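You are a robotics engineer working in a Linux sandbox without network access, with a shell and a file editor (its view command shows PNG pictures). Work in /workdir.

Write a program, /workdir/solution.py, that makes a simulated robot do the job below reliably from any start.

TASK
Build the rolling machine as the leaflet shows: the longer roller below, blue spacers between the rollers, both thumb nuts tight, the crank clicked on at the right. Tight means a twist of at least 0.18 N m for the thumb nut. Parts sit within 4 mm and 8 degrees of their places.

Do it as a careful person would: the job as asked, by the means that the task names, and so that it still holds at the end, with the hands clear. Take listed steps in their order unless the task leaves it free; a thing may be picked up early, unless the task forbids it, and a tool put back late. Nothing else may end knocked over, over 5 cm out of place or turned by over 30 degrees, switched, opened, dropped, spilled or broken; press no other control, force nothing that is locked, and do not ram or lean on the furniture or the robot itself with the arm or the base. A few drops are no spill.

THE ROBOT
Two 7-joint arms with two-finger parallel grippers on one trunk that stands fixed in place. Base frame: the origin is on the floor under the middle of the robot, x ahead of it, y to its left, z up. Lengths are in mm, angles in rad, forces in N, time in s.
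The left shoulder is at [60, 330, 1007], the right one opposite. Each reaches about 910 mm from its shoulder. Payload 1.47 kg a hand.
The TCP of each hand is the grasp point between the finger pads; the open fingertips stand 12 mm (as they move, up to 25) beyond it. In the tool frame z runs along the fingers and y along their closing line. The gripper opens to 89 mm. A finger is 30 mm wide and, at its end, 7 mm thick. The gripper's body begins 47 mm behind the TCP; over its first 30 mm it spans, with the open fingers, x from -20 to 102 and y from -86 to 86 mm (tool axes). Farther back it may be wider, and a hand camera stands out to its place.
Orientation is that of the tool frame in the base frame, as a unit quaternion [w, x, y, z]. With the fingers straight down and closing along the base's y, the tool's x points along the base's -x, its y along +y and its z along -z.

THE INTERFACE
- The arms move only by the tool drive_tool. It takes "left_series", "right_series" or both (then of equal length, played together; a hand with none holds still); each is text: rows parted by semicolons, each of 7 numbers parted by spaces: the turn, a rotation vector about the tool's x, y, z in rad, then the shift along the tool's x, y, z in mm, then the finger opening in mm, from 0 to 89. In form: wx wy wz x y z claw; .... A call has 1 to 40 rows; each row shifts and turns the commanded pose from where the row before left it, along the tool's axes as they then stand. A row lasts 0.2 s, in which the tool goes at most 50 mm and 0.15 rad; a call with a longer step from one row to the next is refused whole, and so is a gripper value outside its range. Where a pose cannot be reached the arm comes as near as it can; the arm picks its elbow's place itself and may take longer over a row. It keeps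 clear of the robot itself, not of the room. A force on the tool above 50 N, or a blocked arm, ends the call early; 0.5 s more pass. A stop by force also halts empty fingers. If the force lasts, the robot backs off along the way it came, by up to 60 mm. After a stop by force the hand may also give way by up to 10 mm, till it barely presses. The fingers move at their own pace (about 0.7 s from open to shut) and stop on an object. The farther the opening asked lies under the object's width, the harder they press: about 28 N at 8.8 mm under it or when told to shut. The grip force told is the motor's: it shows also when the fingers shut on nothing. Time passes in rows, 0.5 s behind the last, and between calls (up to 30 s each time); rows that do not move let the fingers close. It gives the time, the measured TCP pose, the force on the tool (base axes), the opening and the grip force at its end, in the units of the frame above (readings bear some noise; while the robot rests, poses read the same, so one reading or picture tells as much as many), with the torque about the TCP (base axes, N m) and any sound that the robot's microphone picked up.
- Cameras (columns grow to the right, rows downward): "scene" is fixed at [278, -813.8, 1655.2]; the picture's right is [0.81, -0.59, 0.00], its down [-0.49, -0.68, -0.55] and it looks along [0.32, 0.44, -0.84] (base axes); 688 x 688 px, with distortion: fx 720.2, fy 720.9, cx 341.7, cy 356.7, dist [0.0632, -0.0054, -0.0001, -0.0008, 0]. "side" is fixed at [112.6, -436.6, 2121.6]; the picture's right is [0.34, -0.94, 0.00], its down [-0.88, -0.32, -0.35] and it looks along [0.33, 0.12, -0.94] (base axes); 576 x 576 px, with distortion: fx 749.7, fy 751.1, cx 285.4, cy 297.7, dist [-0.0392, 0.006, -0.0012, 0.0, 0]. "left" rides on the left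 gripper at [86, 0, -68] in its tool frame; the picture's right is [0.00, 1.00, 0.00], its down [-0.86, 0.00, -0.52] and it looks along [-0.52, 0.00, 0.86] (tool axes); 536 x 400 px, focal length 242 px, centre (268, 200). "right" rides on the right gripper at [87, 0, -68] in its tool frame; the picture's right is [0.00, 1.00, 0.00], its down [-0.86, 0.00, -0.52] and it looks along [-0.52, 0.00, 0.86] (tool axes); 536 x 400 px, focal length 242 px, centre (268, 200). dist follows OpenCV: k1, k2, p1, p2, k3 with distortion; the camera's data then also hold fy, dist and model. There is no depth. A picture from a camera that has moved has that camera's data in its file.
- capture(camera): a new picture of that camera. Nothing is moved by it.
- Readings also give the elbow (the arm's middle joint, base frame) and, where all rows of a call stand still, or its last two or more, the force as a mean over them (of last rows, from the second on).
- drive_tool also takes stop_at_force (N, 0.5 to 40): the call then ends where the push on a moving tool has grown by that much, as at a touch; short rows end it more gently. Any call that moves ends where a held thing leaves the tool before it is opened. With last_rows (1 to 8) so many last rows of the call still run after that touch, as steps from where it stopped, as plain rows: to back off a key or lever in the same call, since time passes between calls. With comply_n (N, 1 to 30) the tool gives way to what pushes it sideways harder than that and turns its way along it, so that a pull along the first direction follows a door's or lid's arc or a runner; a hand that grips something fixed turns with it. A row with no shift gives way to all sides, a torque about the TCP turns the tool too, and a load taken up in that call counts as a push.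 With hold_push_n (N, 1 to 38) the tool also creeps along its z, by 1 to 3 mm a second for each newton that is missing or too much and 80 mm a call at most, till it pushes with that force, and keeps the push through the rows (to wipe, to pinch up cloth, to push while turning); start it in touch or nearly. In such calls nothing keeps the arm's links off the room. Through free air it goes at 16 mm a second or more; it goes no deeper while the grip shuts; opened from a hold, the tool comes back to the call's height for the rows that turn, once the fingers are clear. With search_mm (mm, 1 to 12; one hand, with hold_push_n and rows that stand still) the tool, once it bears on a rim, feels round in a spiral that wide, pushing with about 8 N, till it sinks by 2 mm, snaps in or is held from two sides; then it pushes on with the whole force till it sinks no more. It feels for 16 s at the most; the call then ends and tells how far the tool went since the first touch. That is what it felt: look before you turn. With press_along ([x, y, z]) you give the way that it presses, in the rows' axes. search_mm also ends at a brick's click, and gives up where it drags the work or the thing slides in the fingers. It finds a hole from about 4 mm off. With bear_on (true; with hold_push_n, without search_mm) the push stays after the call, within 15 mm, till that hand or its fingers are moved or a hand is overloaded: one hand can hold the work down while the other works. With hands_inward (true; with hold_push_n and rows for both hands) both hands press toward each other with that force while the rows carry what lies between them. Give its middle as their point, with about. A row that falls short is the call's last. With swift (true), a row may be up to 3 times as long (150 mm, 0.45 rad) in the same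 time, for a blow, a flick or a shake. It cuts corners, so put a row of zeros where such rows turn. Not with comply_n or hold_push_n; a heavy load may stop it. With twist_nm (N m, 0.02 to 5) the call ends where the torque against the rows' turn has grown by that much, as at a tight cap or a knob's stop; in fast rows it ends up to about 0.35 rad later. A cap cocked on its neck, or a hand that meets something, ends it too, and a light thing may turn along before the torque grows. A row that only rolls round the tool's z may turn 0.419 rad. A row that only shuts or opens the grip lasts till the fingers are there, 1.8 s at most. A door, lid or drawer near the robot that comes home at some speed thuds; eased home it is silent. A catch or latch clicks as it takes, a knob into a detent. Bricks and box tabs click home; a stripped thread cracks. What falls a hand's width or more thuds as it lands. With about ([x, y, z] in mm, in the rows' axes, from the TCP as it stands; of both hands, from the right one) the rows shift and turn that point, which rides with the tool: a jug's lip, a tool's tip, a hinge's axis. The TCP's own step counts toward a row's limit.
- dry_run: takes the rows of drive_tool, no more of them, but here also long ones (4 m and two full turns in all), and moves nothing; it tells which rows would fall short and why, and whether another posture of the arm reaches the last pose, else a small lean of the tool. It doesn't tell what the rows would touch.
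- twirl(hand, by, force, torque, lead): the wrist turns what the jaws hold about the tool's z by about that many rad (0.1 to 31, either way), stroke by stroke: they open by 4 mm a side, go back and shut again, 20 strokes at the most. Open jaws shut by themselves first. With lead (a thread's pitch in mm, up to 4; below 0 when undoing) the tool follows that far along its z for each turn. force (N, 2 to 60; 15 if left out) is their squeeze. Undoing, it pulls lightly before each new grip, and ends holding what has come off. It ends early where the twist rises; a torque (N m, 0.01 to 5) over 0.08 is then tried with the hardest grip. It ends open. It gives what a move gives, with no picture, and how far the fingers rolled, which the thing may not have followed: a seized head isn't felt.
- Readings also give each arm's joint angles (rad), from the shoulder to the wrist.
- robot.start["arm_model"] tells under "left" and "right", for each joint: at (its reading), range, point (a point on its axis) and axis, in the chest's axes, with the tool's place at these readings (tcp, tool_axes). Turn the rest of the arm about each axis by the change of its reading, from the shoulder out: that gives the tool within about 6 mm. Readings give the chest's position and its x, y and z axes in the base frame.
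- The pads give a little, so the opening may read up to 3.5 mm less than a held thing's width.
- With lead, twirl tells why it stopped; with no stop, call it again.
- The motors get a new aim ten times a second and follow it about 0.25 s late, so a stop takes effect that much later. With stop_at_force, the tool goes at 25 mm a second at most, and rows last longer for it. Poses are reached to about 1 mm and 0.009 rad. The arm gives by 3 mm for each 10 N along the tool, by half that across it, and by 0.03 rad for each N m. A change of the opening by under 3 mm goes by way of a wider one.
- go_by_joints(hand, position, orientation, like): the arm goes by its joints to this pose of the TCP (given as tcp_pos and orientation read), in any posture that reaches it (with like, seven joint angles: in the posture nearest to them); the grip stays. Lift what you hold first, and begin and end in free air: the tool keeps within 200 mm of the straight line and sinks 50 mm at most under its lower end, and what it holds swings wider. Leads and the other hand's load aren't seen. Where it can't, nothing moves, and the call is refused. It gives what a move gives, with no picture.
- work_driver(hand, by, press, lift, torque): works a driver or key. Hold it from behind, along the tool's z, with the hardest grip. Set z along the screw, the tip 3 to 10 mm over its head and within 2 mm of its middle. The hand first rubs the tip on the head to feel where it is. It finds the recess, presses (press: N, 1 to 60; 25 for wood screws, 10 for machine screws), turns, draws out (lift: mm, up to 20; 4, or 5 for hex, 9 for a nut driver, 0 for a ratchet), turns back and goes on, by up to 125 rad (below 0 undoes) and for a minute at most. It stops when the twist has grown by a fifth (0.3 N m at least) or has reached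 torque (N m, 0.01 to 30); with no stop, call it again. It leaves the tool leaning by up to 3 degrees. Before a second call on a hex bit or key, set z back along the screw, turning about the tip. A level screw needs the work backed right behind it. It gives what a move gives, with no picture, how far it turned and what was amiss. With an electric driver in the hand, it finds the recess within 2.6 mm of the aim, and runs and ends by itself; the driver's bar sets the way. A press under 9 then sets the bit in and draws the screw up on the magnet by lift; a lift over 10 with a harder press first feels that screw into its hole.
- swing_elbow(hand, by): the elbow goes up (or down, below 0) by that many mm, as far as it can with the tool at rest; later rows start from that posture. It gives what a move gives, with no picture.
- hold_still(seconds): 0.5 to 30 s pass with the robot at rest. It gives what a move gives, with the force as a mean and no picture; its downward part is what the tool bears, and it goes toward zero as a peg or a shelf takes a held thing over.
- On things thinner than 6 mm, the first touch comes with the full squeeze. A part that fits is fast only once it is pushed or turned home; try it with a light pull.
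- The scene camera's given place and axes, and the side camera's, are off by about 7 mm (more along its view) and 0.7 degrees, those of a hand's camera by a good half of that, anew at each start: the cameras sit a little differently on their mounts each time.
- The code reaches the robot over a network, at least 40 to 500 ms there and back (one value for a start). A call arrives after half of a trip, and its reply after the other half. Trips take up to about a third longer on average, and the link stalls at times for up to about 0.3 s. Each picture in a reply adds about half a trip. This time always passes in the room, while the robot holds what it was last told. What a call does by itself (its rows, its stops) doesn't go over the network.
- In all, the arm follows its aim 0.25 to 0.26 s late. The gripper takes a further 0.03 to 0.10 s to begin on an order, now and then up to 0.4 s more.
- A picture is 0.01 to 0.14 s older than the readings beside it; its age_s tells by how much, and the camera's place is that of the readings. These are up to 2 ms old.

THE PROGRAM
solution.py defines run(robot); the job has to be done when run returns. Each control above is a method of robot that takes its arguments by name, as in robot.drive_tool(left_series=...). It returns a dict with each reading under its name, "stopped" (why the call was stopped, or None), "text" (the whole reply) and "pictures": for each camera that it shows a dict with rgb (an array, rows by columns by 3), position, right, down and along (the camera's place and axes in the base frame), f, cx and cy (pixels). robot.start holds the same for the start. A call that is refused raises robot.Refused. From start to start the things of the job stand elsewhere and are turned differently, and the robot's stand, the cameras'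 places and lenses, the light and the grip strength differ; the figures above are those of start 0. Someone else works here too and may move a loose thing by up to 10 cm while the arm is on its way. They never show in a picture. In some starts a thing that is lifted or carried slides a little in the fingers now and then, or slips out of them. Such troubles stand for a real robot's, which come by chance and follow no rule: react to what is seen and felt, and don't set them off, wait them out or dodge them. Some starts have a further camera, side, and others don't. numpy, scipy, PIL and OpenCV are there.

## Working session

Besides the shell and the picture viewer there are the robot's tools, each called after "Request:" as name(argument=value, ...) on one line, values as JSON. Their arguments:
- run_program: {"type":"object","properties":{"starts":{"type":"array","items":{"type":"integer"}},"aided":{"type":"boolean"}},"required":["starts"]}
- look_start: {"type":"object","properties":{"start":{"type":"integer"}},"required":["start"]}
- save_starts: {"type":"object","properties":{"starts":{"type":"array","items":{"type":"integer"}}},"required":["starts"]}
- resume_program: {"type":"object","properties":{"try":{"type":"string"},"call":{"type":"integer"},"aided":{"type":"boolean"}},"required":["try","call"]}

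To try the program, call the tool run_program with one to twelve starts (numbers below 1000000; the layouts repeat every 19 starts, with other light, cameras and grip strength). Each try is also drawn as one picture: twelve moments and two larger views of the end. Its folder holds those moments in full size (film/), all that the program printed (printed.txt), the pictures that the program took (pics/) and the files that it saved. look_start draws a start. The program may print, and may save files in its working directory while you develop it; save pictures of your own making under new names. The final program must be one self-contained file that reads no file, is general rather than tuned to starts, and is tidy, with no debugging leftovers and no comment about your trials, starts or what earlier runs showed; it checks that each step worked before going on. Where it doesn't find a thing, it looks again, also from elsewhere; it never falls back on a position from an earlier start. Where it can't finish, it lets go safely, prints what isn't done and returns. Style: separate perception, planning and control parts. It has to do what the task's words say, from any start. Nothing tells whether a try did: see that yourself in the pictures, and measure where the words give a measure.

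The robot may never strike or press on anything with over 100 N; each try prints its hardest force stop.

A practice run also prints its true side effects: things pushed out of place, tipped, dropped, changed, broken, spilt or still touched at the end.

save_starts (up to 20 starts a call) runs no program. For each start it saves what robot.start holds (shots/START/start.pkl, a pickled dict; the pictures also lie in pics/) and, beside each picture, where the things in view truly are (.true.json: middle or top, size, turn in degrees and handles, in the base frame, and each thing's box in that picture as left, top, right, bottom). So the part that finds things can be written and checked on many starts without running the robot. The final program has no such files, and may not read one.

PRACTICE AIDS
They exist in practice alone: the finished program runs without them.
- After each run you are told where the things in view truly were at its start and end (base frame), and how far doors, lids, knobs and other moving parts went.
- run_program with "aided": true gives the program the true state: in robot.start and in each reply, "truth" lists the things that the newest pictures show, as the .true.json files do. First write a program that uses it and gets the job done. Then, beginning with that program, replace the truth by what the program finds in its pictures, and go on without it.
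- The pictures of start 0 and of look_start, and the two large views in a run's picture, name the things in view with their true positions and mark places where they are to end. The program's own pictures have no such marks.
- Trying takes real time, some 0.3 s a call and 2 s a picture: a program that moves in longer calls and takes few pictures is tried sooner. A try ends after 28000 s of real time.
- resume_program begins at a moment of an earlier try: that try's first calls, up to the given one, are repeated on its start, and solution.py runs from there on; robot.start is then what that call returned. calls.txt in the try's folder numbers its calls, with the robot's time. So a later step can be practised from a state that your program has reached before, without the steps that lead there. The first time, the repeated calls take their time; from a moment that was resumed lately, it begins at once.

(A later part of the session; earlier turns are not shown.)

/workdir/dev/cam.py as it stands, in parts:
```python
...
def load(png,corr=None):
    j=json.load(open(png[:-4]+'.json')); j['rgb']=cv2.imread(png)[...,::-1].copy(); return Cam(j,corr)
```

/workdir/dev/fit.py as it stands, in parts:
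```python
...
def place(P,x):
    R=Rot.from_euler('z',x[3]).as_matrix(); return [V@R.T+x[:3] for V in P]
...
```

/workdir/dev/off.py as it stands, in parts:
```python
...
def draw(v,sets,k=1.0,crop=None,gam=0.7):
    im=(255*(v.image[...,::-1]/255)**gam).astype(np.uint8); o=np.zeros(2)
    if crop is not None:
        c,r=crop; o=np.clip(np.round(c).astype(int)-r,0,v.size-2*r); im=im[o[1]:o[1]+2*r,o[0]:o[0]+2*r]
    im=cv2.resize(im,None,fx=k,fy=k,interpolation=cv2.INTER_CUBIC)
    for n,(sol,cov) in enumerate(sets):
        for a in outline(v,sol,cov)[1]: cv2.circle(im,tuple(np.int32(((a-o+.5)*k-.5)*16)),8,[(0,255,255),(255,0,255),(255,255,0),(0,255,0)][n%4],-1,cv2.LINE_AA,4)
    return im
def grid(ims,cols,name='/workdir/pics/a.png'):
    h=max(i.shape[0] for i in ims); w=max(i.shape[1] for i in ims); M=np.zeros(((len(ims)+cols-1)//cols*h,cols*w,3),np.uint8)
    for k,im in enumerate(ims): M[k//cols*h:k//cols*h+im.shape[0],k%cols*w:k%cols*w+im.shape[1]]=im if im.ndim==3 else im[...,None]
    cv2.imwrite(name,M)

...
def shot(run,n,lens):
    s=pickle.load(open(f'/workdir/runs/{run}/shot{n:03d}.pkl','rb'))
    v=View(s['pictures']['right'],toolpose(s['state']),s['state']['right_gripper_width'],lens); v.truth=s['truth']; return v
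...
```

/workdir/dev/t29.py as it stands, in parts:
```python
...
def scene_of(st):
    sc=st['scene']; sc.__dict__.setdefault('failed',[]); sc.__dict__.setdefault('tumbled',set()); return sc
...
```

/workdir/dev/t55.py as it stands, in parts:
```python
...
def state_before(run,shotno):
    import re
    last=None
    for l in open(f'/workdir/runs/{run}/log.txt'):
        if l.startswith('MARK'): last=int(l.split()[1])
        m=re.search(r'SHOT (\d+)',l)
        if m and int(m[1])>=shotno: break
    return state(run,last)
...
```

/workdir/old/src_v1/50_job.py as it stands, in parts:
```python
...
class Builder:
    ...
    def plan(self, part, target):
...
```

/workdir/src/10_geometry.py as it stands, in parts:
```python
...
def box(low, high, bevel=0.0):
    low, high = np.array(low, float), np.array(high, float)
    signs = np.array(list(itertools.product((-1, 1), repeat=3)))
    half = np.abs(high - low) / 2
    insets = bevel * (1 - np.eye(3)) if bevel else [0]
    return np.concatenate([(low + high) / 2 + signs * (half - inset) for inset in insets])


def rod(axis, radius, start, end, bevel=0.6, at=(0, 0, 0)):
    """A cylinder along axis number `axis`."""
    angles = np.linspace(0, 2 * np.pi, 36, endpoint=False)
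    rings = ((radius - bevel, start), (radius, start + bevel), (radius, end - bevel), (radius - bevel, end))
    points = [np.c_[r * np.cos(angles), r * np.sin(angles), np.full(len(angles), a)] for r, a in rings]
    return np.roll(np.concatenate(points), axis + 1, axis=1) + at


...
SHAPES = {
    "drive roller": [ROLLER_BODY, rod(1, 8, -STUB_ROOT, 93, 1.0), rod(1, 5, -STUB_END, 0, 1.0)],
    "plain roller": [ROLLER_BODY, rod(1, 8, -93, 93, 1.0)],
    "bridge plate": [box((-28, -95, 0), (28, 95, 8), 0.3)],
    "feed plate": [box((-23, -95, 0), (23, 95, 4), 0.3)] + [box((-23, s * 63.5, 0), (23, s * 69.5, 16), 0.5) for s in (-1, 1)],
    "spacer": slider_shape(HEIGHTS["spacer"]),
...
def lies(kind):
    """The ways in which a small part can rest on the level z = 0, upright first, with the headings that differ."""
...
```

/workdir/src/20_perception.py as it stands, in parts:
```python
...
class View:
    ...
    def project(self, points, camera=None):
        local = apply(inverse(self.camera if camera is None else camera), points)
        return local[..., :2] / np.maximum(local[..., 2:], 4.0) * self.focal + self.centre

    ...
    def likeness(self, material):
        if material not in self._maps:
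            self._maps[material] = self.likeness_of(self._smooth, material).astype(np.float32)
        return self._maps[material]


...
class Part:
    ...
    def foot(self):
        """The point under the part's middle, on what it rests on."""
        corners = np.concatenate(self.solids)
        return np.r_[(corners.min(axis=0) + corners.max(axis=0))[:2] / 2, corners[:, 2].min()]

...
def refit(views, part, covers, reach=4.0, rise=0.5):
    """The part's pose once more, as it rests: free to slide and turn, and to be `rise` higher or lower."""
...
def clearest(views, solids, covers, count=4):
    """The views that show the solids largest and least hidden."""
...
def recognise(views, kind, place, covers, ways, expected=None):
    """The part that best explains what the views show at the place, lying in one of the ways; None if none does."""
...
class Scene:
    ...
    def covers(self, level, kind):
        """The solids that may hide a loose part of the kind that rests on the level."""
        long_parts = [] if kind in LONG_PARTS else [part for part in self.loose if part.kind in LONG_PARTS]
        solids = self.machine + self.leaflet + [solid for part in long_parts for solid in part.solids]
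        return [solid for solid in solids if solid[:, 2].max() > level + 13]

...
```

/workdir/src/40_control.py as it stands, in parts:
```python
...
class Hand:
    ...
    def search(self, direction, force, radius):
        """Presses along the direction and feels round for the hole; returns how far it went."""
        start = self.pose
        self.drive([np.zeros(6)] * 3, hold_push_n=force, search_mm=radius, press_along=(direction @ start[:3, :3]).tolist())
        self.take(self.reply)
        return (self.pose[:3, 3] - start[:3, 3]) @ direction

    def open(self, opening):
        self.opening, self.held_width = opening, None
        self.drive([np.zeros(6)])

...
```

```bash
cd /workdir && cat dev/t54.py dev/t55.py dev/t57.py; for r in 016_start2 016_start5 016_start9 017_start1 017_start4 017_start12 017_start18; do echo == $r; grep -B1 -E "inspected" runs/$r/log.txt | grep -v "^--" | cut -c1-200 | paste - - | awk '{$1=$1};1' | cut -c1-220; done
```

```text
from off import *
run,name=sys.argv[1:3]; last=None
for f in sorted(glob.glob(f'/workdir/runs/{run}/shot*.pkl'))[int(sys.argv[3]):int(sys.argv[4]) if len(sys.argv)>4 else None]:
    s=pickle.load(open(f,'rb')); T=[(np.round(t['centre']).astype(int).tolist(),t['tilt'],t['yaw']) for t in s['truth'] if name in t['name']]
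    if T!=last and T: print(f[-7:-4],T)
    last=T or last
from t29 import *
def state_before(run,shotno):
    import re
    last=None
    for l in open(f'/workdir/runs/{run}/log.txt'):
        if l.startswith('MARK'): last=int(l.split()[1])
        m=re.search(r'SHOT (\d+)',l)
        if m and int(m[1])>=shotno: break
    return state(run,last)
if __name__=='__main__':
  ims=[]
  for run,n0,xyz in (('016_start5',115,(557,-324,755)),('016_start9',67,(496,-366,747))):
    st=state_before(run,n0); sc=scene_of(st); V=[shot(run,n,st['lens']) for n in range(n0,n0+20)]
    print([t for t in tall(V) if 'nut' in t['name']])
    for v in V:
        p=np.array(xyz,float)
        if v.shows(p):
            im=draw(v,[],2.5,(v.project(p),40)); lk=v.likeness('black'); o=np.clip(np.round(v.project(p)).astype(int)-40,0,v.size-80)
            ims.append(np.vstack([im,cv2.cvtColor(cv2.resize(np.uint8(255*lk[o[1]:o[1]+80,o[0]:o[0]+80]),(200,200)),cv2.COLOR_GRAY2BGR)]))
    while len(ims)%10: ims.append(np.zeros((400,200,3),np.uint8))
  grid(ims,10)
from t56 import *
import off
ims=[]
for a in sys.argv[1:]:
    run,n0,kind,x,y,z=a.split(':'); n0=int(n0); kind=kind.replace('_',' ')
    st=state_before(run,n0); sc=scene_of(st); V=[shot(run,n,st['lens']) for n in range(n0,n0+7)]
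    place=apply(sc.frame,(float(x),float(y),float(z))); cov=sc.covers(place[2],kind)
    vs=clearest(V,[box(place-(15,15,0),place+15)],cov)
    rs=[recognise(vs,kind,place,cov,[w]) for w in lies(kind)]
    print(a,[(lie_of(r),round(float(r.support),2),round(float(refit(vs,r,cov).support),2)) for r in rs if r])
    row=[]
    for v in vs:
        c=v.project(place+(0,0,8)); o=np.clip(np.round(c).astype(int)-30,0,v.size-60)
        b=blob_at(v,MATERIALS[kind],[box(place+(-6,-6,3),place+(6,6,9))])
        row+=[draw(v,[(r.solids,v.hand+cov) for r in rs if r],4,(c,30)),cv2.resize(np.uint8(127*b+127*v.likeness(MATERIALS[kind]))[o[1]:o[1]+60,o[0]:o[0]+60],(240,240),interpolation=0)]
    ims+=row+[np.zeros((240,240,3),np.uint8)]*(8-len(row))
grid(ims,8)
== 016_start2
== 016_start5
== 016_start9
== 017_start1
#254 SHOT 54 inspected <[ 541.7 -549.7 740.4] [ -0. -0. -120.1]> <[ 542.5 -549.9 739.9] [ -0. -0. -120.7]> 0.72
#367 SHOT 71 inspected <[ 548.7 -549.7 753.8] [ 127.3 0. -127.3]> <[ 556. -553.7 753.5] [ 70.8 -66.8 -66.8]> 0.72
#458 SHOT 92 inspected <[ 550.2 -549.7 753.8] [ 46.7 -80.9 -46.7]> <[ 554.5 -547.7 754.1] [ 69.7 -68.6 -68.6]> 0.66
#487 SHOT 97 inspected <[ 541.7 -549.7 740.4] [-0. -0. 30.9]> <[ 537.4 -544. 755.3] [180. 0. 0.]> 0.51
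#515 SHOT 102 inspected <[ 550.2 -549.7 753.8] [-110.4 -29.6 110.4]> <[ 539.4 -547.4 753.7] [68.9 69.9 69.9]> 0.66
#544 SHOT 107 inspected <[ 547.8 -553.1 753.8] [ 52.9 -90.2 -90.2]> <[ 549.6 -554.1 754.2] [ 54.2 -88.8 -88.8]> 0.69
#631 SHOT 128 inspected <[ 550.2 -549.7 753.8] [ 46.7 -80.9 -46.7]> <[ 554.7 -553.6 753.6] [ 46.2 -81.4 -47.4]> 0.66
#659 SHOT 133 inspected <[ 541.7 -549.7 740.4] [ 0. 0. -60.9]> <[ 542.7 -548.1 755.6] [180. 0. 0.]> 0.49
#687 SHOT 138 inspected <[ 550.2 -549.7 753.8] [-110.4 -29.6 110.4]> <[ 539.9 -548.9 753.5] [69.9 68.4 68.4]> 0.64
#716 SHOT 143 inspected <[ 547.7 -553.4 753.8] [ 51.6 -91.6 -91.6]> <[ 550.4 -553.7 753.7] [ 52.8 -90.3 -90.3]> 0.67
#745 SHOT 148 inspected <[ 541.7 -549.7 740.4] [ 0. -0. 30.6]> <[ 541.3 -545.9 755.8] [180. 0. 0.]> 0.50
#857 SHOT 169 inspected <[ 595.4 -580.2 751.5] [-81.7 -46.7 50.9]> <[ 596.9 -580.1 751.3] [-81.9 -46.2 50.4]> 0.51
#889 SHOT 174 inspected <[ 572.8 -541.3 740.4] [ 0. 0. -25.2]> <[ 569.4 -544.3 739.5] [ 0. 0. -25.1]> 0.62
== 017_start4
#444 SHOT 109 inspected <[ 638.9 -499. 740.4] [ 0. 0. -30.]> <[ 640.2 -497.5 740.4] [0. 0. 0.]> 0.49
#600 SHOT 152 inspected <[ 645.3 -528.8 751.5] [-79.1 -53.1 57.2]> <[ 644.6 -528.3 750.6] [-79.1 -53. 57.1]> 0.50
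#626 SHOT 157 inspected <[ 618.9 -493.9 740.4] [ 0. -0. -16.4]> <[ 616.5 -497.7 739.5] [ 0. 0. -16.4]> 0.58
== 017_start12
#237 SHOT 50 inspected <[ 531.1 -547.5 752.3] [ 15.9 89. -15.9]> <[ 546.8 -553.3 751.9] [-116.6 20.2 116.6]> 0.68
#305 SHOT 60 inspected <[ 539.5 -550.6 740.4] [ 0. 0. 130.4]> <[ 547.1 -562.9 739.5] [ 0. 0. 127.3]> 0.67
#385 SHOT 73 inspected <[ 545.6 -554.1 753.8] [-23.5 -87.8 -23.5]> <[ 549.5 -556.5 754.4] [-23.6 -87.7 -23.6]> 0.60
#417 SHOT 78 inspected <[ 539.5 -550.6 740.4] [ -0. -0. -30.2]> <[ 545.7 -555.9 740.3] [0. 0. 0.]> 0.46
#573 SHOT 121 inspected <[ 549. -579.1 751.5] [-81.2 -48.1 52.3]> <[ 550.1 -578.2 751. ] [-81.2 -48. 52.2]> 0.47
== 017_start18
#266 SHOT 54 inspected <[ 538.7 -500.9 740.4] [ 0. 0. 78.9]> <[ 536.6 -500.5 740. ] [ 0. 0. 79.3]> 0.69
#477 SHOT 105 inspected <[ 567.7 -491.2 751.5] [ 48.5 -97. -99.4]> <[ 567.4 -494.1 751.5] [ 48.8 -96.7 -99.2]> 0.54
#509 SHOT 110 inspected <[ 552.6 -485.6 740.4] [ 0. -0. -132.4]> <[ 557.6 -489.9 740.1] [ 0. -0. -132.2]> 0.62
```

```bash
cd /workdir && cat dev/t29.py | head -30; cat > dev/t58.py <<'E'
from t55 import *
import re
CASES=[]
for run in ('017_start1','017_start4','017_start12','017_start18'):
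    last=None
    for l in open(f'/workdir/runs/{run}/log.txt'):
        m=re.search(r'SHOT (\d+)',l)
        if m: last=int(m[1])
        if 'inspected' in l:
            st=state_before(run,last); V=[shot(run,n,st['lens']) for n in range(last-2,last+1)]
            xy=np.array([float(x) for x in re.search(r'<\[([^\]]*)\]',l)[1].split()])[:2]
            T=[t for v in V for t in v.truth if np.linalg.norm(np.array(t['centre'][:2])-xy)<25 and 'nut' in t['name']]
            if T: CASES.append((run,last,st,V,T[-1]))
if __name__=='__main__':
    ims=[]
    for run,last,st,V,t in CASES:
        print(run,last,t['centre'],t['tilt'],t['yaw'],t['size'])
        if t['tilt']<20 or t['tilt']>160:
            for v in V:
                ims.append(draw(v,[],5,(v.project(np.array(t['centre'])),32),0.5))
    grid(ims,6)
E
cd dev && OMP_NUM_THREADS=1 python3 t58.py
```

```text
# set-up finder on stored runs
from off import *
def tall(V): 
    T={}
    for v in V:
        for t in v.truth or []: T[(t['name'],tuple(np.round(t['centre'],-1)))]=t
    return [t for t in T.values() if {'gap spacer':'spacer'}.get(t['name'],t['name']) in SHAPES]
def report(sc,T):
    out=[];used=[]
    for t in T:
        n={'gap spacer':'spacer'}.get(t['name'],t['name'])
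        def mid(p): c=np.concatenate(p.solids); return (c.min(0)+c.max(0))/2
        m=[p for p in sc.loose if p.kind==n and np.linalg.norm(mid(p)-t['centre'])<9]
        if any(p.kind==n and np.linalg.norm(mid(p)-t['centre'])<12 for p in sc.built): continue
        out.append(f'{n[:5]} {m[0].support:.2f}'+('' if m[0].upright and t['tilt']<5 and t['foot_top_z'][0]<742 or n in LONG_PARTS else f' [up {m[0].pose[2,:3].round()} z{m[0].foot[2]:.0f} true t{t["tilt"]} z{t["foot_top_z"][0]}]') if m else f'MISSED {n} {t["centre"]} t{t["tilt"]}'); used+=m
    return ' '.join(out)+' | FALSE '+str([(p.kind,p.foot.round().tolist(),round(p.support,2)) for p in sc.loose if p not in used])
def scene_of(st):
    sc=st['scene']; sc.__dict__.setdefault('failed',[]); sc.__dict__.setdefault('tumbled',set()); return sc
if __name__=='__main__':
  for run in sys.argv[1:]:
    st=state(run,min(int(f.split('state')[-1][:-4]) for f in glob.glob(f'/workdir/runs/{run}/state*.pkl'))); sc=scene_of(st); V=[shot(run,n,st['lens']) for n in range(15)]
    t0=time.time(); sc.update(V[:2]+V[8:15]+V[2:4],SHAPES)
    print(run,round(time.time()-t0),report(sc,tall(V)),flush=True)
017_start1 71 [548.0, -554.0, 754.0] 90 -88.0 [28.0, 28.0, 14.0]
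017_start1 92 [546.0, -548.0, 754.0] 90 -91.0 [28.0, 28.0, 14.0]
017_start1 97 [537.0, -545.0, 747.0] 0 18.0 [28.0, 28.0, 14.0]
017_start1 102 [545.0, -548.0, 754.0] 90 90.0 [28.0, 28.0, 14.0]
017_start1 107 [542.0, -551.0, 754.0] 90 -118.0 [28.0, 28.0, 14.0]
017_start1 128 [547.0, -554.0, 754.0] 90 88.0 [28.0, 28.0, 14.0]
017_start1 133 [543.0, -549.0, 747.0] 0 133.0 [28.0, 28.0, 14.0]
017_start1 138 [546.0, -549.0, 754.0] 90 90.0 [28.0, 28.0, 14.0]
017_start1 143 [543.0, -551.0, 754.0] 90 -120.0 [28.0, 28.0, 14.0]
017_start1 148 [541.0, -547.0, 747.0] 0 105.0 [28.0, 28.0, 14.0]
017_start4 109 [640.0, -499.0, 747.0] 0 -105.0 [28.0, 28.0, 14.0]
017_start12 73 [544.0, -553.0, 754.0] 90 60.0 [28.0, 28.0, 14.0]
017_start12 78 [546.0, -556.0, 747.0] 0 39.0 [28.0, 28.0, 14.0]
```

View /workdir/pics/a.png

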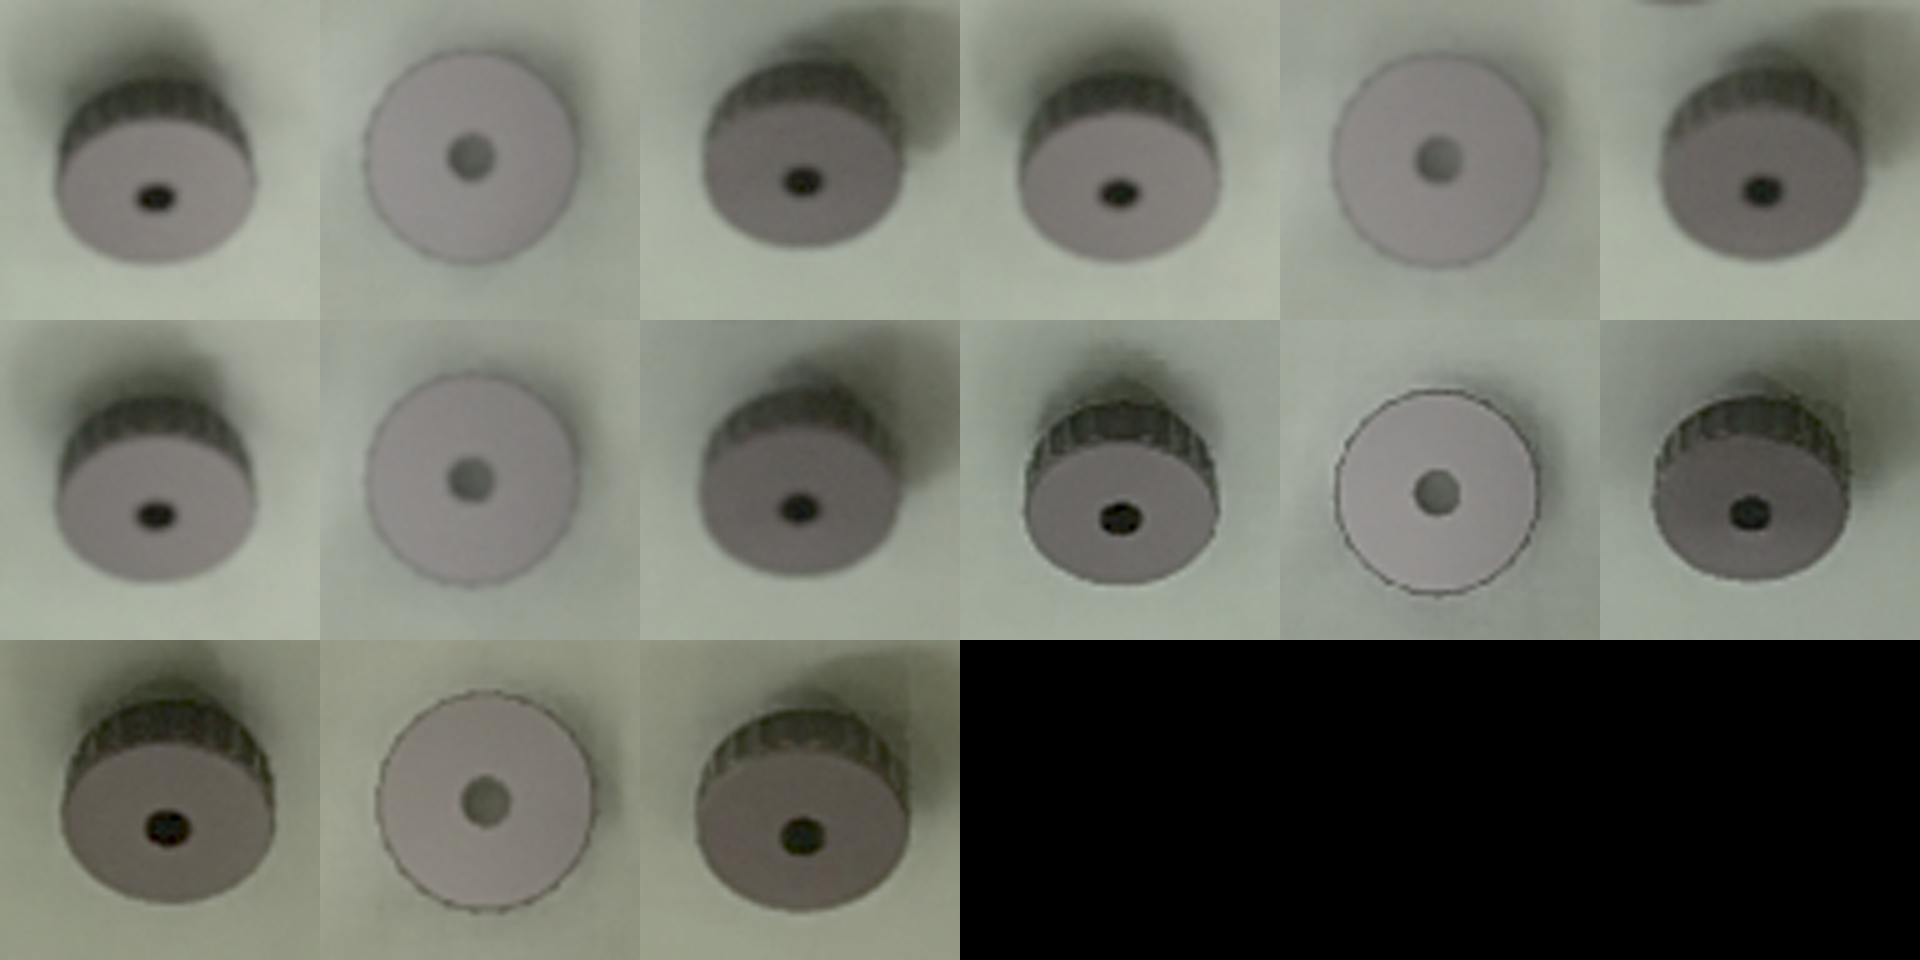

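```bash
cd /workdir/dev && cat > t59.py <<'E'
from t58 import *
ims=[]
for run,last,st,V,t in CASES:
    if 20<t['tilt']<160 and last in (71,107,73):
        sc=scene_of(st); c=np.array(t['centre']); place=np.r_[c[:2],sc.table]
        p=recognise(V,'thumb nut',place,[],lies('thumb nut'))
        for v in V:
            ims.append(draw(v,[],5,(v.project(c),32),0.5)); ims.append(draw(v,[(p.solids,[])],5,(v.project(c),32),0.5))
grid(ims,6)
E
OMP_NUM_THREADS=1 python3 t59.py; cd ..; grep -l . runs/*/log.txt | wc -l; cat > dev/t60.py <<'E'
from off import *
for d in sorted(glob.glob('/workdir/runs/01[3-7]*')):
    L=[]
    for f in sorted(glob.glob(d+'/shot*.pkl')):
        s=pickle.load(open(f,'rb'))
        for t in s['truth'] or []:
            if 'nut' in t['name'] and t['tilt']>160 and t['centre'][2]>740: L.append((int(f[-7:-4]),tuple(t['centre'])))
    if L:
        for c in sorted(set(c for _,c in L)): print(d[-12:],c,[n for n,cc in L if cc==c][:40])
E
cd dev; python3 t60.py
```

```text
58
s/016_start2 (316.0, -458.0, 747.0) [45, 46, 47, 48, 49, 50, 51, 52, 53, 54, 55, 56, 57, 58, 59, 60, 61, 62, 63, 64, 65, 66, 67, 68, 69, 70, 71, 72, 73, 74, 75, 76, 77, 78, 79, 80, 81, 82, 83, 84]
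s/016_start2 (345.0, -450.0, 747.0) [43, 44]
s/016_start5 (557.0, -324.0, 755.0) [54, 55, 56, 57, 58, 59, 60, 61, 62, 63, 64, 65, 66, 67, 68, 69, 70, 71, 72, 73, 74, 75, 76, 77, 78, 79, 80, 81, 82, 83, 84, 85, 86, 87, 88, 89, 90, 91, 92, 93]
s/016_start5 (558.0, -323.0, 755.0) [37, 38, 39, 40, 41, 42, 43, 44, 45, 46, 47, 48, 49, 50, 51, 52, 53]
s/017_start1 (371.0, -499.0, 747.0) [110, 111, 112, 113, 114, 115, 116, 117, 118, 119, 120, 121, 122, 123, 124, 125]
s/017_start1 (389.0, -463.0, 747.0) [74, 75, 76, 77, 78, 79, 80, 81, 82, 83, 84, 85, 86, 87, 88, 89]
s/017_start1 (628.0, -477.0, 747.0) [37, 38, 39, 40, 41, 42, 43, 44, 45, 46, 47, 48, 49, 50, 51, 52, 53, 54, 55, 56, 57, 58, 59, 60, 61, 62, 63, 64, 65, 66, 67, 68]
/017_start12 (380.0, -498.0, 747.0) [37, 38, 39, 40, 41, 42, 43, 44, 45, 46, 47, 48, 49, 50, 51, 52, 53, 54, 55, 56, 57, 58, 59, 60, 61, 62, 63, 64, 65, 66, 67, 68, 69, 70]
```

View /workdir/pics/a.png

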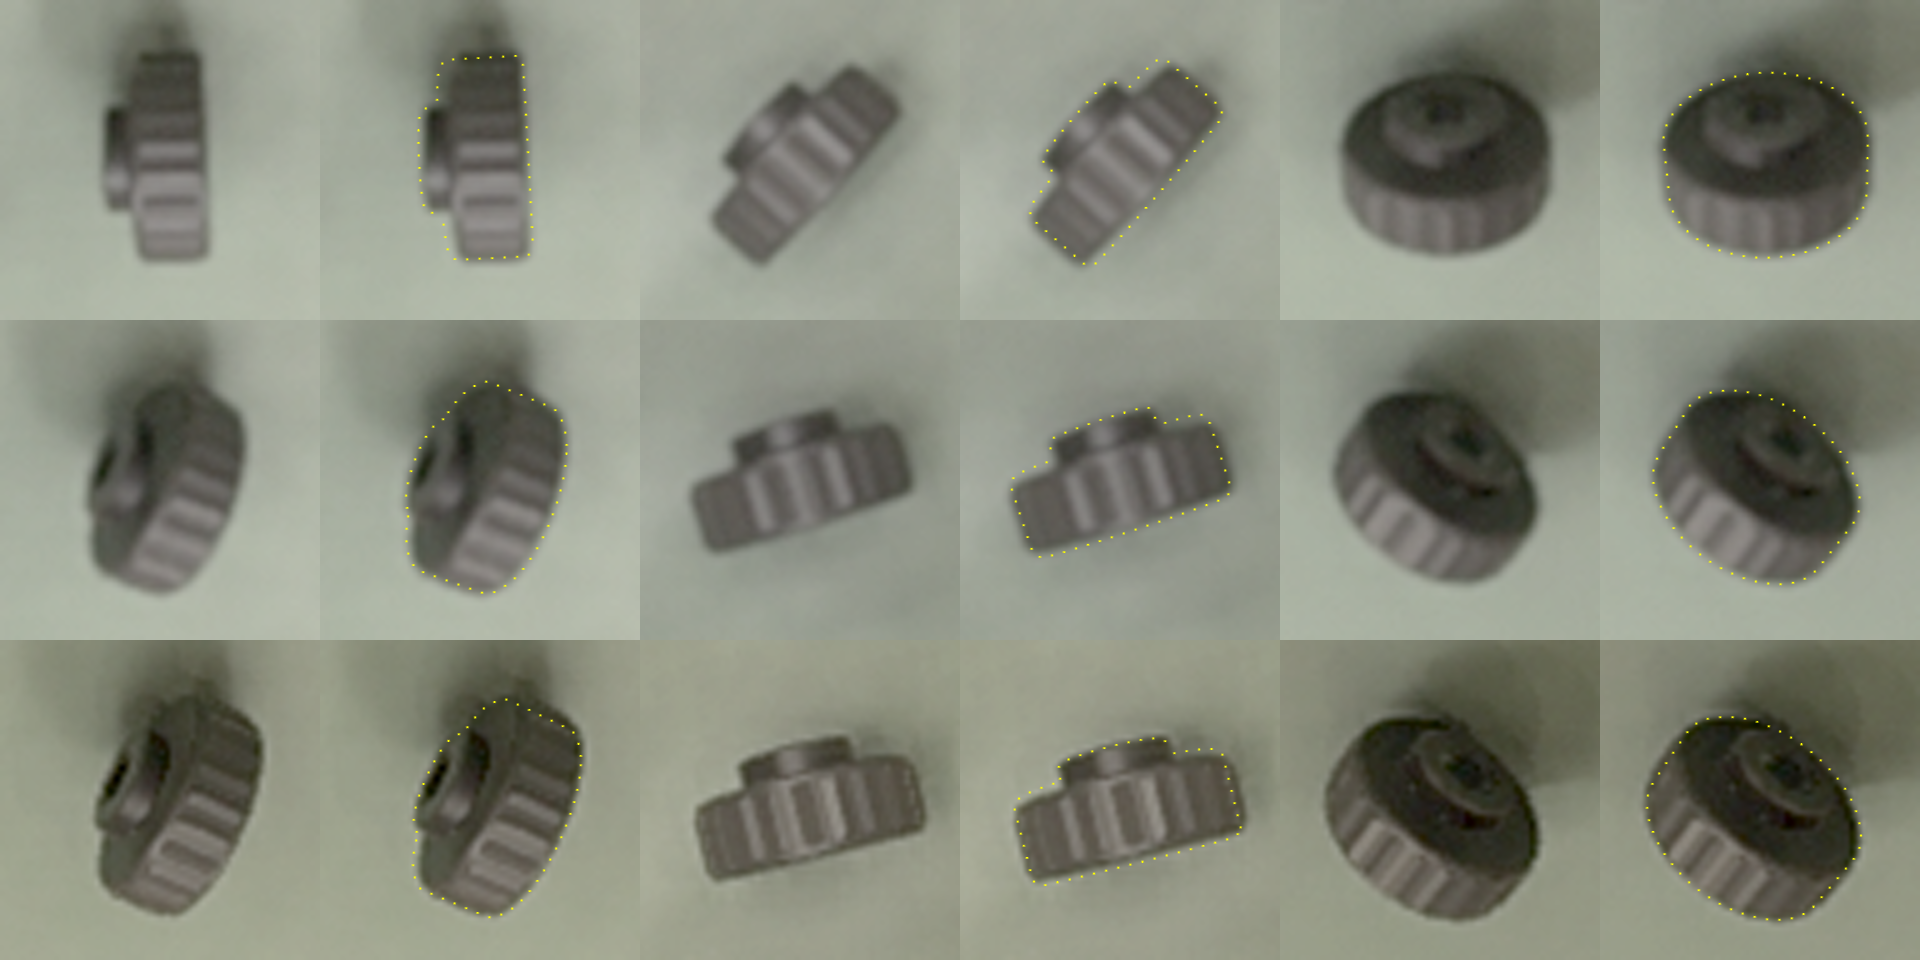

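```bash
cd /workdir/dev && cat > t61.py <<'E'
from t58 import *
import off
extra=[]
for run,ns,c in (('016_start2',range(45,70),(316,-458,747)),('017_start1',range(110,124),(371,-499,747)),('017_start1',range(74,88),(389,-463,747)),('017_start1',range(37,68),(628,-477,747)),('017_start12',range(37,68),(380,-498,747)),('016_start5',range(54,80),(557,-324,755))):
    st=state_before(run,ns[0]); V=[shot(run,n,st['lens']) for n in ns]; c=np.array(c,float)
    sc=scene_of(st); V=clearest(V,[box(c-15,c+15)],sc.covers(c[2]-7,'thumb nut'),4)
    extra.append((run,ns[0],st,V,dict(centre=c,tilt=180)))
for low,r,bev in ((3,13.4,.8),(4,13.4,.8),(4.5,13.4,.8),(5,13.4,.8),(4.5,13.6,.5),(4,13.6,.8),(4.5,13.4,.3),(5,13.6,.3)):
    SHAPES['thumb nut']=[rod(2,r,low,14,bev),rod(2,7,0,low+1,.5)]; lies.cache_clear()
    out={0:[],90:[],180:[]}
    for run,last,st,V,t in CASES+extra:
        sc=scene_of(st); c=np.array(t['centre']); place=np.r_[c[:2],sc.table if c[2]<750 or t['tilt']==90 else sc.table+7.5]
        cov=sc.covers(place[2],'thumb nut')
        ways=lies('thumb nut')
        if t['tilt']==90:
            if last in (71,107,73): out[90].append('%.2f'%recognise(V,'thumb nut',place,cov,ways[2:]).support)
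        else:
            rs=[recognise(V,'thumb nut',place,cov,[w]) for w in ways[:2]]
            out[t['tilt']].append('/'.join('%.2f(%.1f)'%(p.support,p.foot[2]-place[2]) if p else '-' for p in rs))
    print(low,r,bev); [print('   ',k,*v) for k,v in out.items()]
E
OMP_NUM_THREADS=1 python3 t61.py
```

```text
3 13.4 0.8
    0 0.48(-0.3)/0.51(0.9) 0.48(-0.0)/0.48(1.3) 0.49(-0.3)/0.50(1.4) 0.49(-0.0)/0.38(1.1) 0.45(-0.1)/0.43(1.1)
    90 0.71 0.69 0.60
    180 0.74(-0.9)/0.84(-0.3) 0.65(-0.8)/0.73(-0.2) 0.76(-0.4)/0.84(0.0) 0.60(-2.5)/0.61(0.1) 0.63(-1.8)/0.77(-0.3) 0.56(-0.6)/0.54(0.5)
4 13.4 0.8
    0 0.49(-0.3)/0.45(1.0) 0.51(-0.0)/0.44(1.3) 0.44(-0.2)/0.38(1.4) 0.48(-0.1)/0.31(1.2) 0.47(-0.1)/0.37(1.2)
    90 0.73 0.71 0.63
    180 0.73(-0.9)/0.85(0.0) 0.62(-0.9)/0.75(0.0) 0.74(-0.4)/0.85(0.2) 0.49(-2.4)/0.52(0.9) 0.50(-1.4)/0.64(0.2) 0.53(-0.6)/0.50(0.5)
4.5 13.4 0.8
    0 0.47(-0.3)/0.39(0.8) 0.50(-0.1)/0.38(1.3) 0.43(-0.3)/0.33(0.9) 0.45(-0.1)/0.30(1.0) 0.46(0.1)/0.34(1.2)
    90 0.67 0.69 0.59
    180 0.68(-0.9)/0.86(0.1) 0.60(-0.9)/0.78(0.1) 0.72(-0.4)/0.84(0.2) 0.44(-2.4)/0.50(1.2) 0.46(-1.4)/0.55(0.1) 0.50(-0.7)/0.43(0.5)
5 13.4 0.8
    0 0.45(-0.3)/0.37(0.7) 0.48(-0.1)/0.35(1.1) 0.44(-0.4)/0.31(1.0) 0.43(-0.0)/0.30(0.9) 0.45(0.1)/0.32(1.1)
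    90 0.60 0.58 0.52
    180 0.65(-0.8)/0.86(0.2) 0.57(-0.8)/0.79(0.2) 0.70(-0.4)/0.86(0.3) 0.43(-2.3)/0.42(1.5) 0.47(-1.6)/0.50(0.1) 0.51(-0.7)/0.40(0.5)
4.5 13.6 0.5
    0 0.53(-0.7)/0.49(1.2) 0.53(-0.4)/0.44(1.3) 0.51(-0.5)/0.44(1.3) 0.47(-0.2)/0.31(1.3) 0.47(-0.3)/0.40(1.6)
    90 0.77 0.77 0.66
    180 0.61(-0.8)/0.85(-0.1) 0.59(-0.9)/0.76(-0.0) 0.74(-0.5)/0.87(0.2) 0.59(-3.0)/0.63(0.8) 0.56(-1.9)/0.77(0.3) 0.56(-0.7)/0.57(0.6)
4 13.6 0.8
    0 0.52(-0.5)/0.49(1.1) 0.50(-0.2)/0.45(1.3) 0.52(-0.5)/0.45(1.3) 0.50(-0.2)/0.35(1.4) 0.49(-0.3)/0.42(1.5)
    90 0.80 0.74 0.69
    180 0.66(-0.8)/0.85(-0.1) 0.61(-0.9)/0.75(-0.1) 0.75(-0.5)/0.86(0.1) 0.58(-2.8)/0.63(0.6) 0.55(-1.7)/0.76(0.2) 0.58(-0.8)/0.59(0.6)
4.5 13.4 0.3
    0 0.49(-0.6)/0.46(1.2) 0.51(-0.2)/0.45(1.4) 0.45(-0.4)/0.43(1.6) 0.44(-0.1)/0.32(1.3) 0.48(-0.1)/0.37(1.4)
    90 0.73 0.70 0.64
    180 0.62(-0.8)/0.86(0.0) 0.57(-0.8)/0.75(0.0) 0.73(-0.5)/0.86(0.2) 0.56(-2.9)/0.58(0.9) 0.53(-1.6)/0.70(0.3) 0.53(-0.7)/0.51(0.5)
5 13.6 0.3
    0 0.53(-0.8)/0.47(1.3) 0.53(-0.4)/0.43(1.4) 0.51(-0.7)/0.43(1.4) 0.45(-0.2)/0.31(1.3) 0.46(-0.4)/0.39(1.6)
    90 0.67 0.74 0.64
    180 0.59(-0.7)/0.85(0.0) 0.53(-0.9)/0.75(0.1) 0.73(-0.5)/0.87(0.2) 0.58(-3.2)/0.64(1.0) 0.57(-1.8)/0.73(0.4) 0.54(-0.7)/0.56(0.6)
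```

```bash
cd /workdir/dev && sed -i 's/^for low,r,bev in .*/for low,r,bev,rise in ((4,13.6,.8,.5),(4,13.6,.8,.05),(4,13.8,.8,.05),(4,14,.8,.05),(4.5,13.8,.8,.05),(4,13.7,.8,.15),(4,13.7,.8,3)):\n    refit.__defaults__=(4.0,rise)/' t61.py && sed -i 's/print(low,r,bev)/print(low,r,bev,rise)/' t61.py && OMP_NUM_THREADS=1 python3 t61.py; cat > t62.py <<'E'
from t58 import *
SHAPES['thumb nut']=[rod(2,13.7,4,14,.8),rod(2,7,0,5,.5)]
ims=[]
for run,last,st,V,t in CASES:
    if t['tilt']==0 and last in (97,109):
        sc=scene_of(st); c=np.array(t['centre']); place=np.r_[c[:2],sc.table]
        p=recognise(V,'thumb nut',place,[],lies('thumb nut')[:1]); q=refit(V,p,[]); print(p.support,q.support)
        for v in V:
            o=np.round(v.project(c)).astype(int)-32
            ims.append(draw(v,[(p.solids,[])],5,(v.project(c),32),0.5))
            ims.append(cv2.resize(np.uint8(255*v.likeness('black'))[o[1]:o[1]+64,o[0]:o[0]+64],(320,320),interpolation=0))
grid(ims,6)
E
python3 t62.py
```

```text
4 13.6 0.8 0.5
    0 0.52(-0.5)/0.49(1.1) 0.50(-0.2)/0.45(1.3) 0.52(-0.5)/0.45(1.3) 0.50(-0.2)/0.35(1.4) 0.49(-0.3)/0.42(1.5)
    90 0.80 0.74 0.69
    180 0.66(-0.8)/0.85(-0.1) 0.61(-0.9)/0.75(-0.1) 0.75(-0.5)/0.86(0.1) 0.58(-2.8)/0.63(0.6) 0.55(-1.7)/0.76(0.2) 0.58(-0.8)/0.59(0.6)
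4 13.6 0.8 0.05
    0 0.53(-0.0)/0.41(0.0) 0.53(-0.0)/0.34(0.0) 0.50(-0.0)/0.32(0.0) 0.48(-0.0)/0.27(0.0) 0.48(-0.0)/0.29(0.0)
    90 0.76 0.75 0.69
    180 0.58(-0.0)/0.85(-0.0) 0.50(-0.0)/0.76(-0.0) 0.73(-0.0)/0.86(0.0) 0.36(-0.0)/0.54(0.0) 0.51(-0.0)/0.76(0.0) 0.51(-0.0)/0.56(0.0)
4 13.8 0.8 0.05
    0 0.51(-0.0)/0.42(0.0) 0.58(-0.0)/0.37(0.0) 0.54(-0.0)/0.35(0.0) 0.47(-0.0)/0.32(0.0) 0.48(-0.0)/0.29(0.0)
    90 0.69 0.75 0.69
    180 0.58(-0.0)/0.86(-0.0) 0.47(-0.0)/0.74(-0.0) 0.72(-0.0)/0.90(0.0) 0.37(-0.0)/0.67(0.0) 0.50(-0.0)/0.88(-0.0) 0.51(-0.0)/0.59(0.0)
4 14 0.8 0.05
    0 0.48(-0.0)/0.37(0.0) 0.60(-0.0)/0.37(0.0) 0.55(-0.0)/0.38(0.0) 0.48(-0.0)/0.35(0.0) 0.45(-0.0)/0.34(0.0)
    90 0.63 0.75 0.70
    180 0.54(-0.0)/0.86(-0.0) 0.51(-0.0)/0.72(-0.0) 0.73(-0.0)/0.90(-0.0) 0.33(-0.0)/0.91(0.0) 0.38(-0.0)/0.91(-0.0) 0.46(-0.0)/0.60(0.0)
4.5 13.8 0.8 0.05
    0 0.51(-0.0)/0.39(0.0) 0.55(-0.0)/0.34(0.0) 0.53(-0.0)/0.33(0.0) 0.44(-0.0)/0.29(0.0) 0.47(-0.0)/0.25(0.0)
    90 0.70 0.78 0.68
    180 0.57(-0.0)/0.86(-0.0) 0.48(-0.0)/0.74(-0.0) 0.72(-0.0)/0.90(0.0) 0.37(-0.0)/0.62(0.0) 0.54(-0.0)/0.78(0.0) 0.49(-0.0)/0.58(0.0)
4 13.7 0.8 0.15
    0 0.52(-0.1)/0.42(0.1) 0.54(-0.1)/0.34(0.1) 0.51(-0.1)/0.35(0.1) 0.48(-0.0)/0.27(0.1) 0.49(-0.0)/0.29(0.1)
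    90 0.76 0.76 0.71
    180 0.57(-0.1)/0.85(-0.0) 0.48(-0.1)/0.73(-0.0) 0.72(-0.1)/0.89(0.0) 0.39(-0.2)/0.65(0.1) 0.51(-0.2)/0.85(0.0) 0.52(-0.1)/0.59(0.1)
4 13.7 0.8 3
    0 0.59(-0.9)/0.60(3.1) 0.52(-0.5)/0.51(3.4) 0.59(-0.8)/0.59(3.3) 0.51(-0.7)/0.48(3.1) 0.50(-0.9)/0.50(3.1)
    90 0.81 0.76 0.69
    180 0.86(-4.3)/0.86(-0.6) 0.74(-4.1)/0.74(-0.3) 0.88(-3.3)/0.89(0.3) 0.66(-3.4)/0.66(0.6) 0.86(-3.8)/0.85(0.1) 0.63(-2.5)/0.61(1.4)
0.5901458697079324 0.6556291390728477
0.5038887592309874 0.5655172413793104
```

View /workdir/pics/a.png

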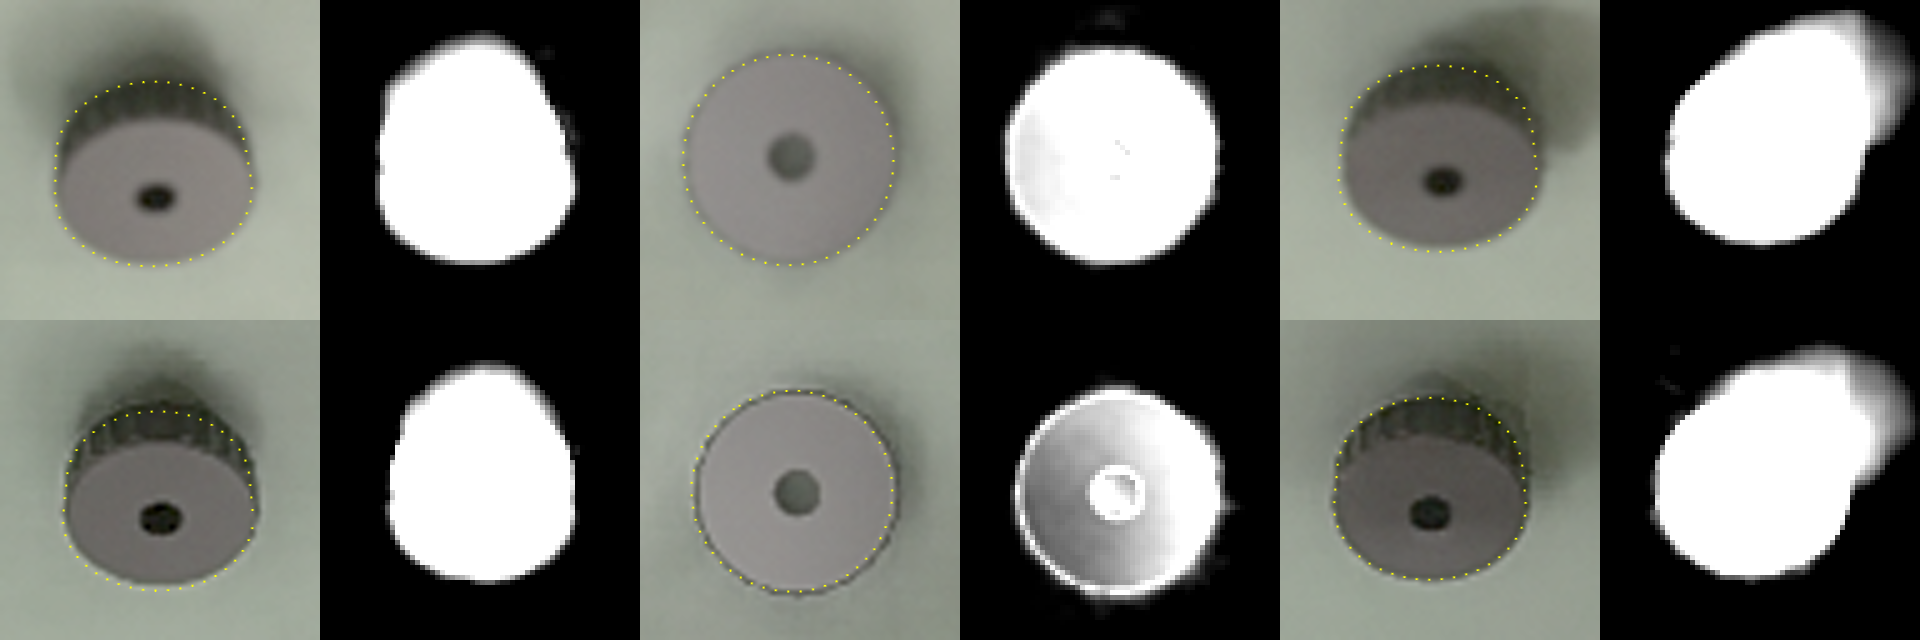

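```bash
cd /workdir/dev && cat > t63.py <<'E'
from t55 import *
import re
NUTS=[]
for d in sorted(glob.glob('/workdir/runs/01[3-7]*')):
    run=d.split('/')[-1]; last=None; lines=open(d+'/log.txt').read().split('\n'); plan=None
    for l in lines:
        m=re.search(r'SHOT (\d+)',l)
        if m: last=int(m[1])
        if l.startswith('  plan thumb nut'): plan=np.array([float(x) for x in re.search(r'<\[([^\]]*)\]',l)[1].split()])
        if l.startswith('  seen thumb nut') and plan is not None:
            st=state_before(run,last); v=shot(run,last,st['lens'])
            T=[t for t in v.truth if np.linalg.norm(np.array(t['centre'][:2])-plan[:2])<15 and 'nut' in t['name']]
            if T and not 20<T[0]['tilt']<160: NUTS.append((run,last,st,v,T[0]))
if __name__=='__main__':
    print(len(NUTS),[(r,n) for r,n,_,_,t in NUTS if t['tilt']>160])
    sel=[x for x in NUTS if x[4]['tilt']>160]; sel+=[x for x in NUTS if x[4]['tilt']<20][::4][:24-len(sel)]
    grid([draw(v,[],3,(v.project(np.array(t['centre'])),40),0.5) for _,_,_,v,t in sel],8)
E
python3 t63.py
```

```text
122 [('016_start2', 102), ('016_start2', 103), ('017_start1', 67), ('017_start1', 68), ('017_start1', 88), ('017_start1', 89), ('017_start1', 124), ('017_start1', 125), ('017_start12', 69), ('017_start12', 70)]
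```

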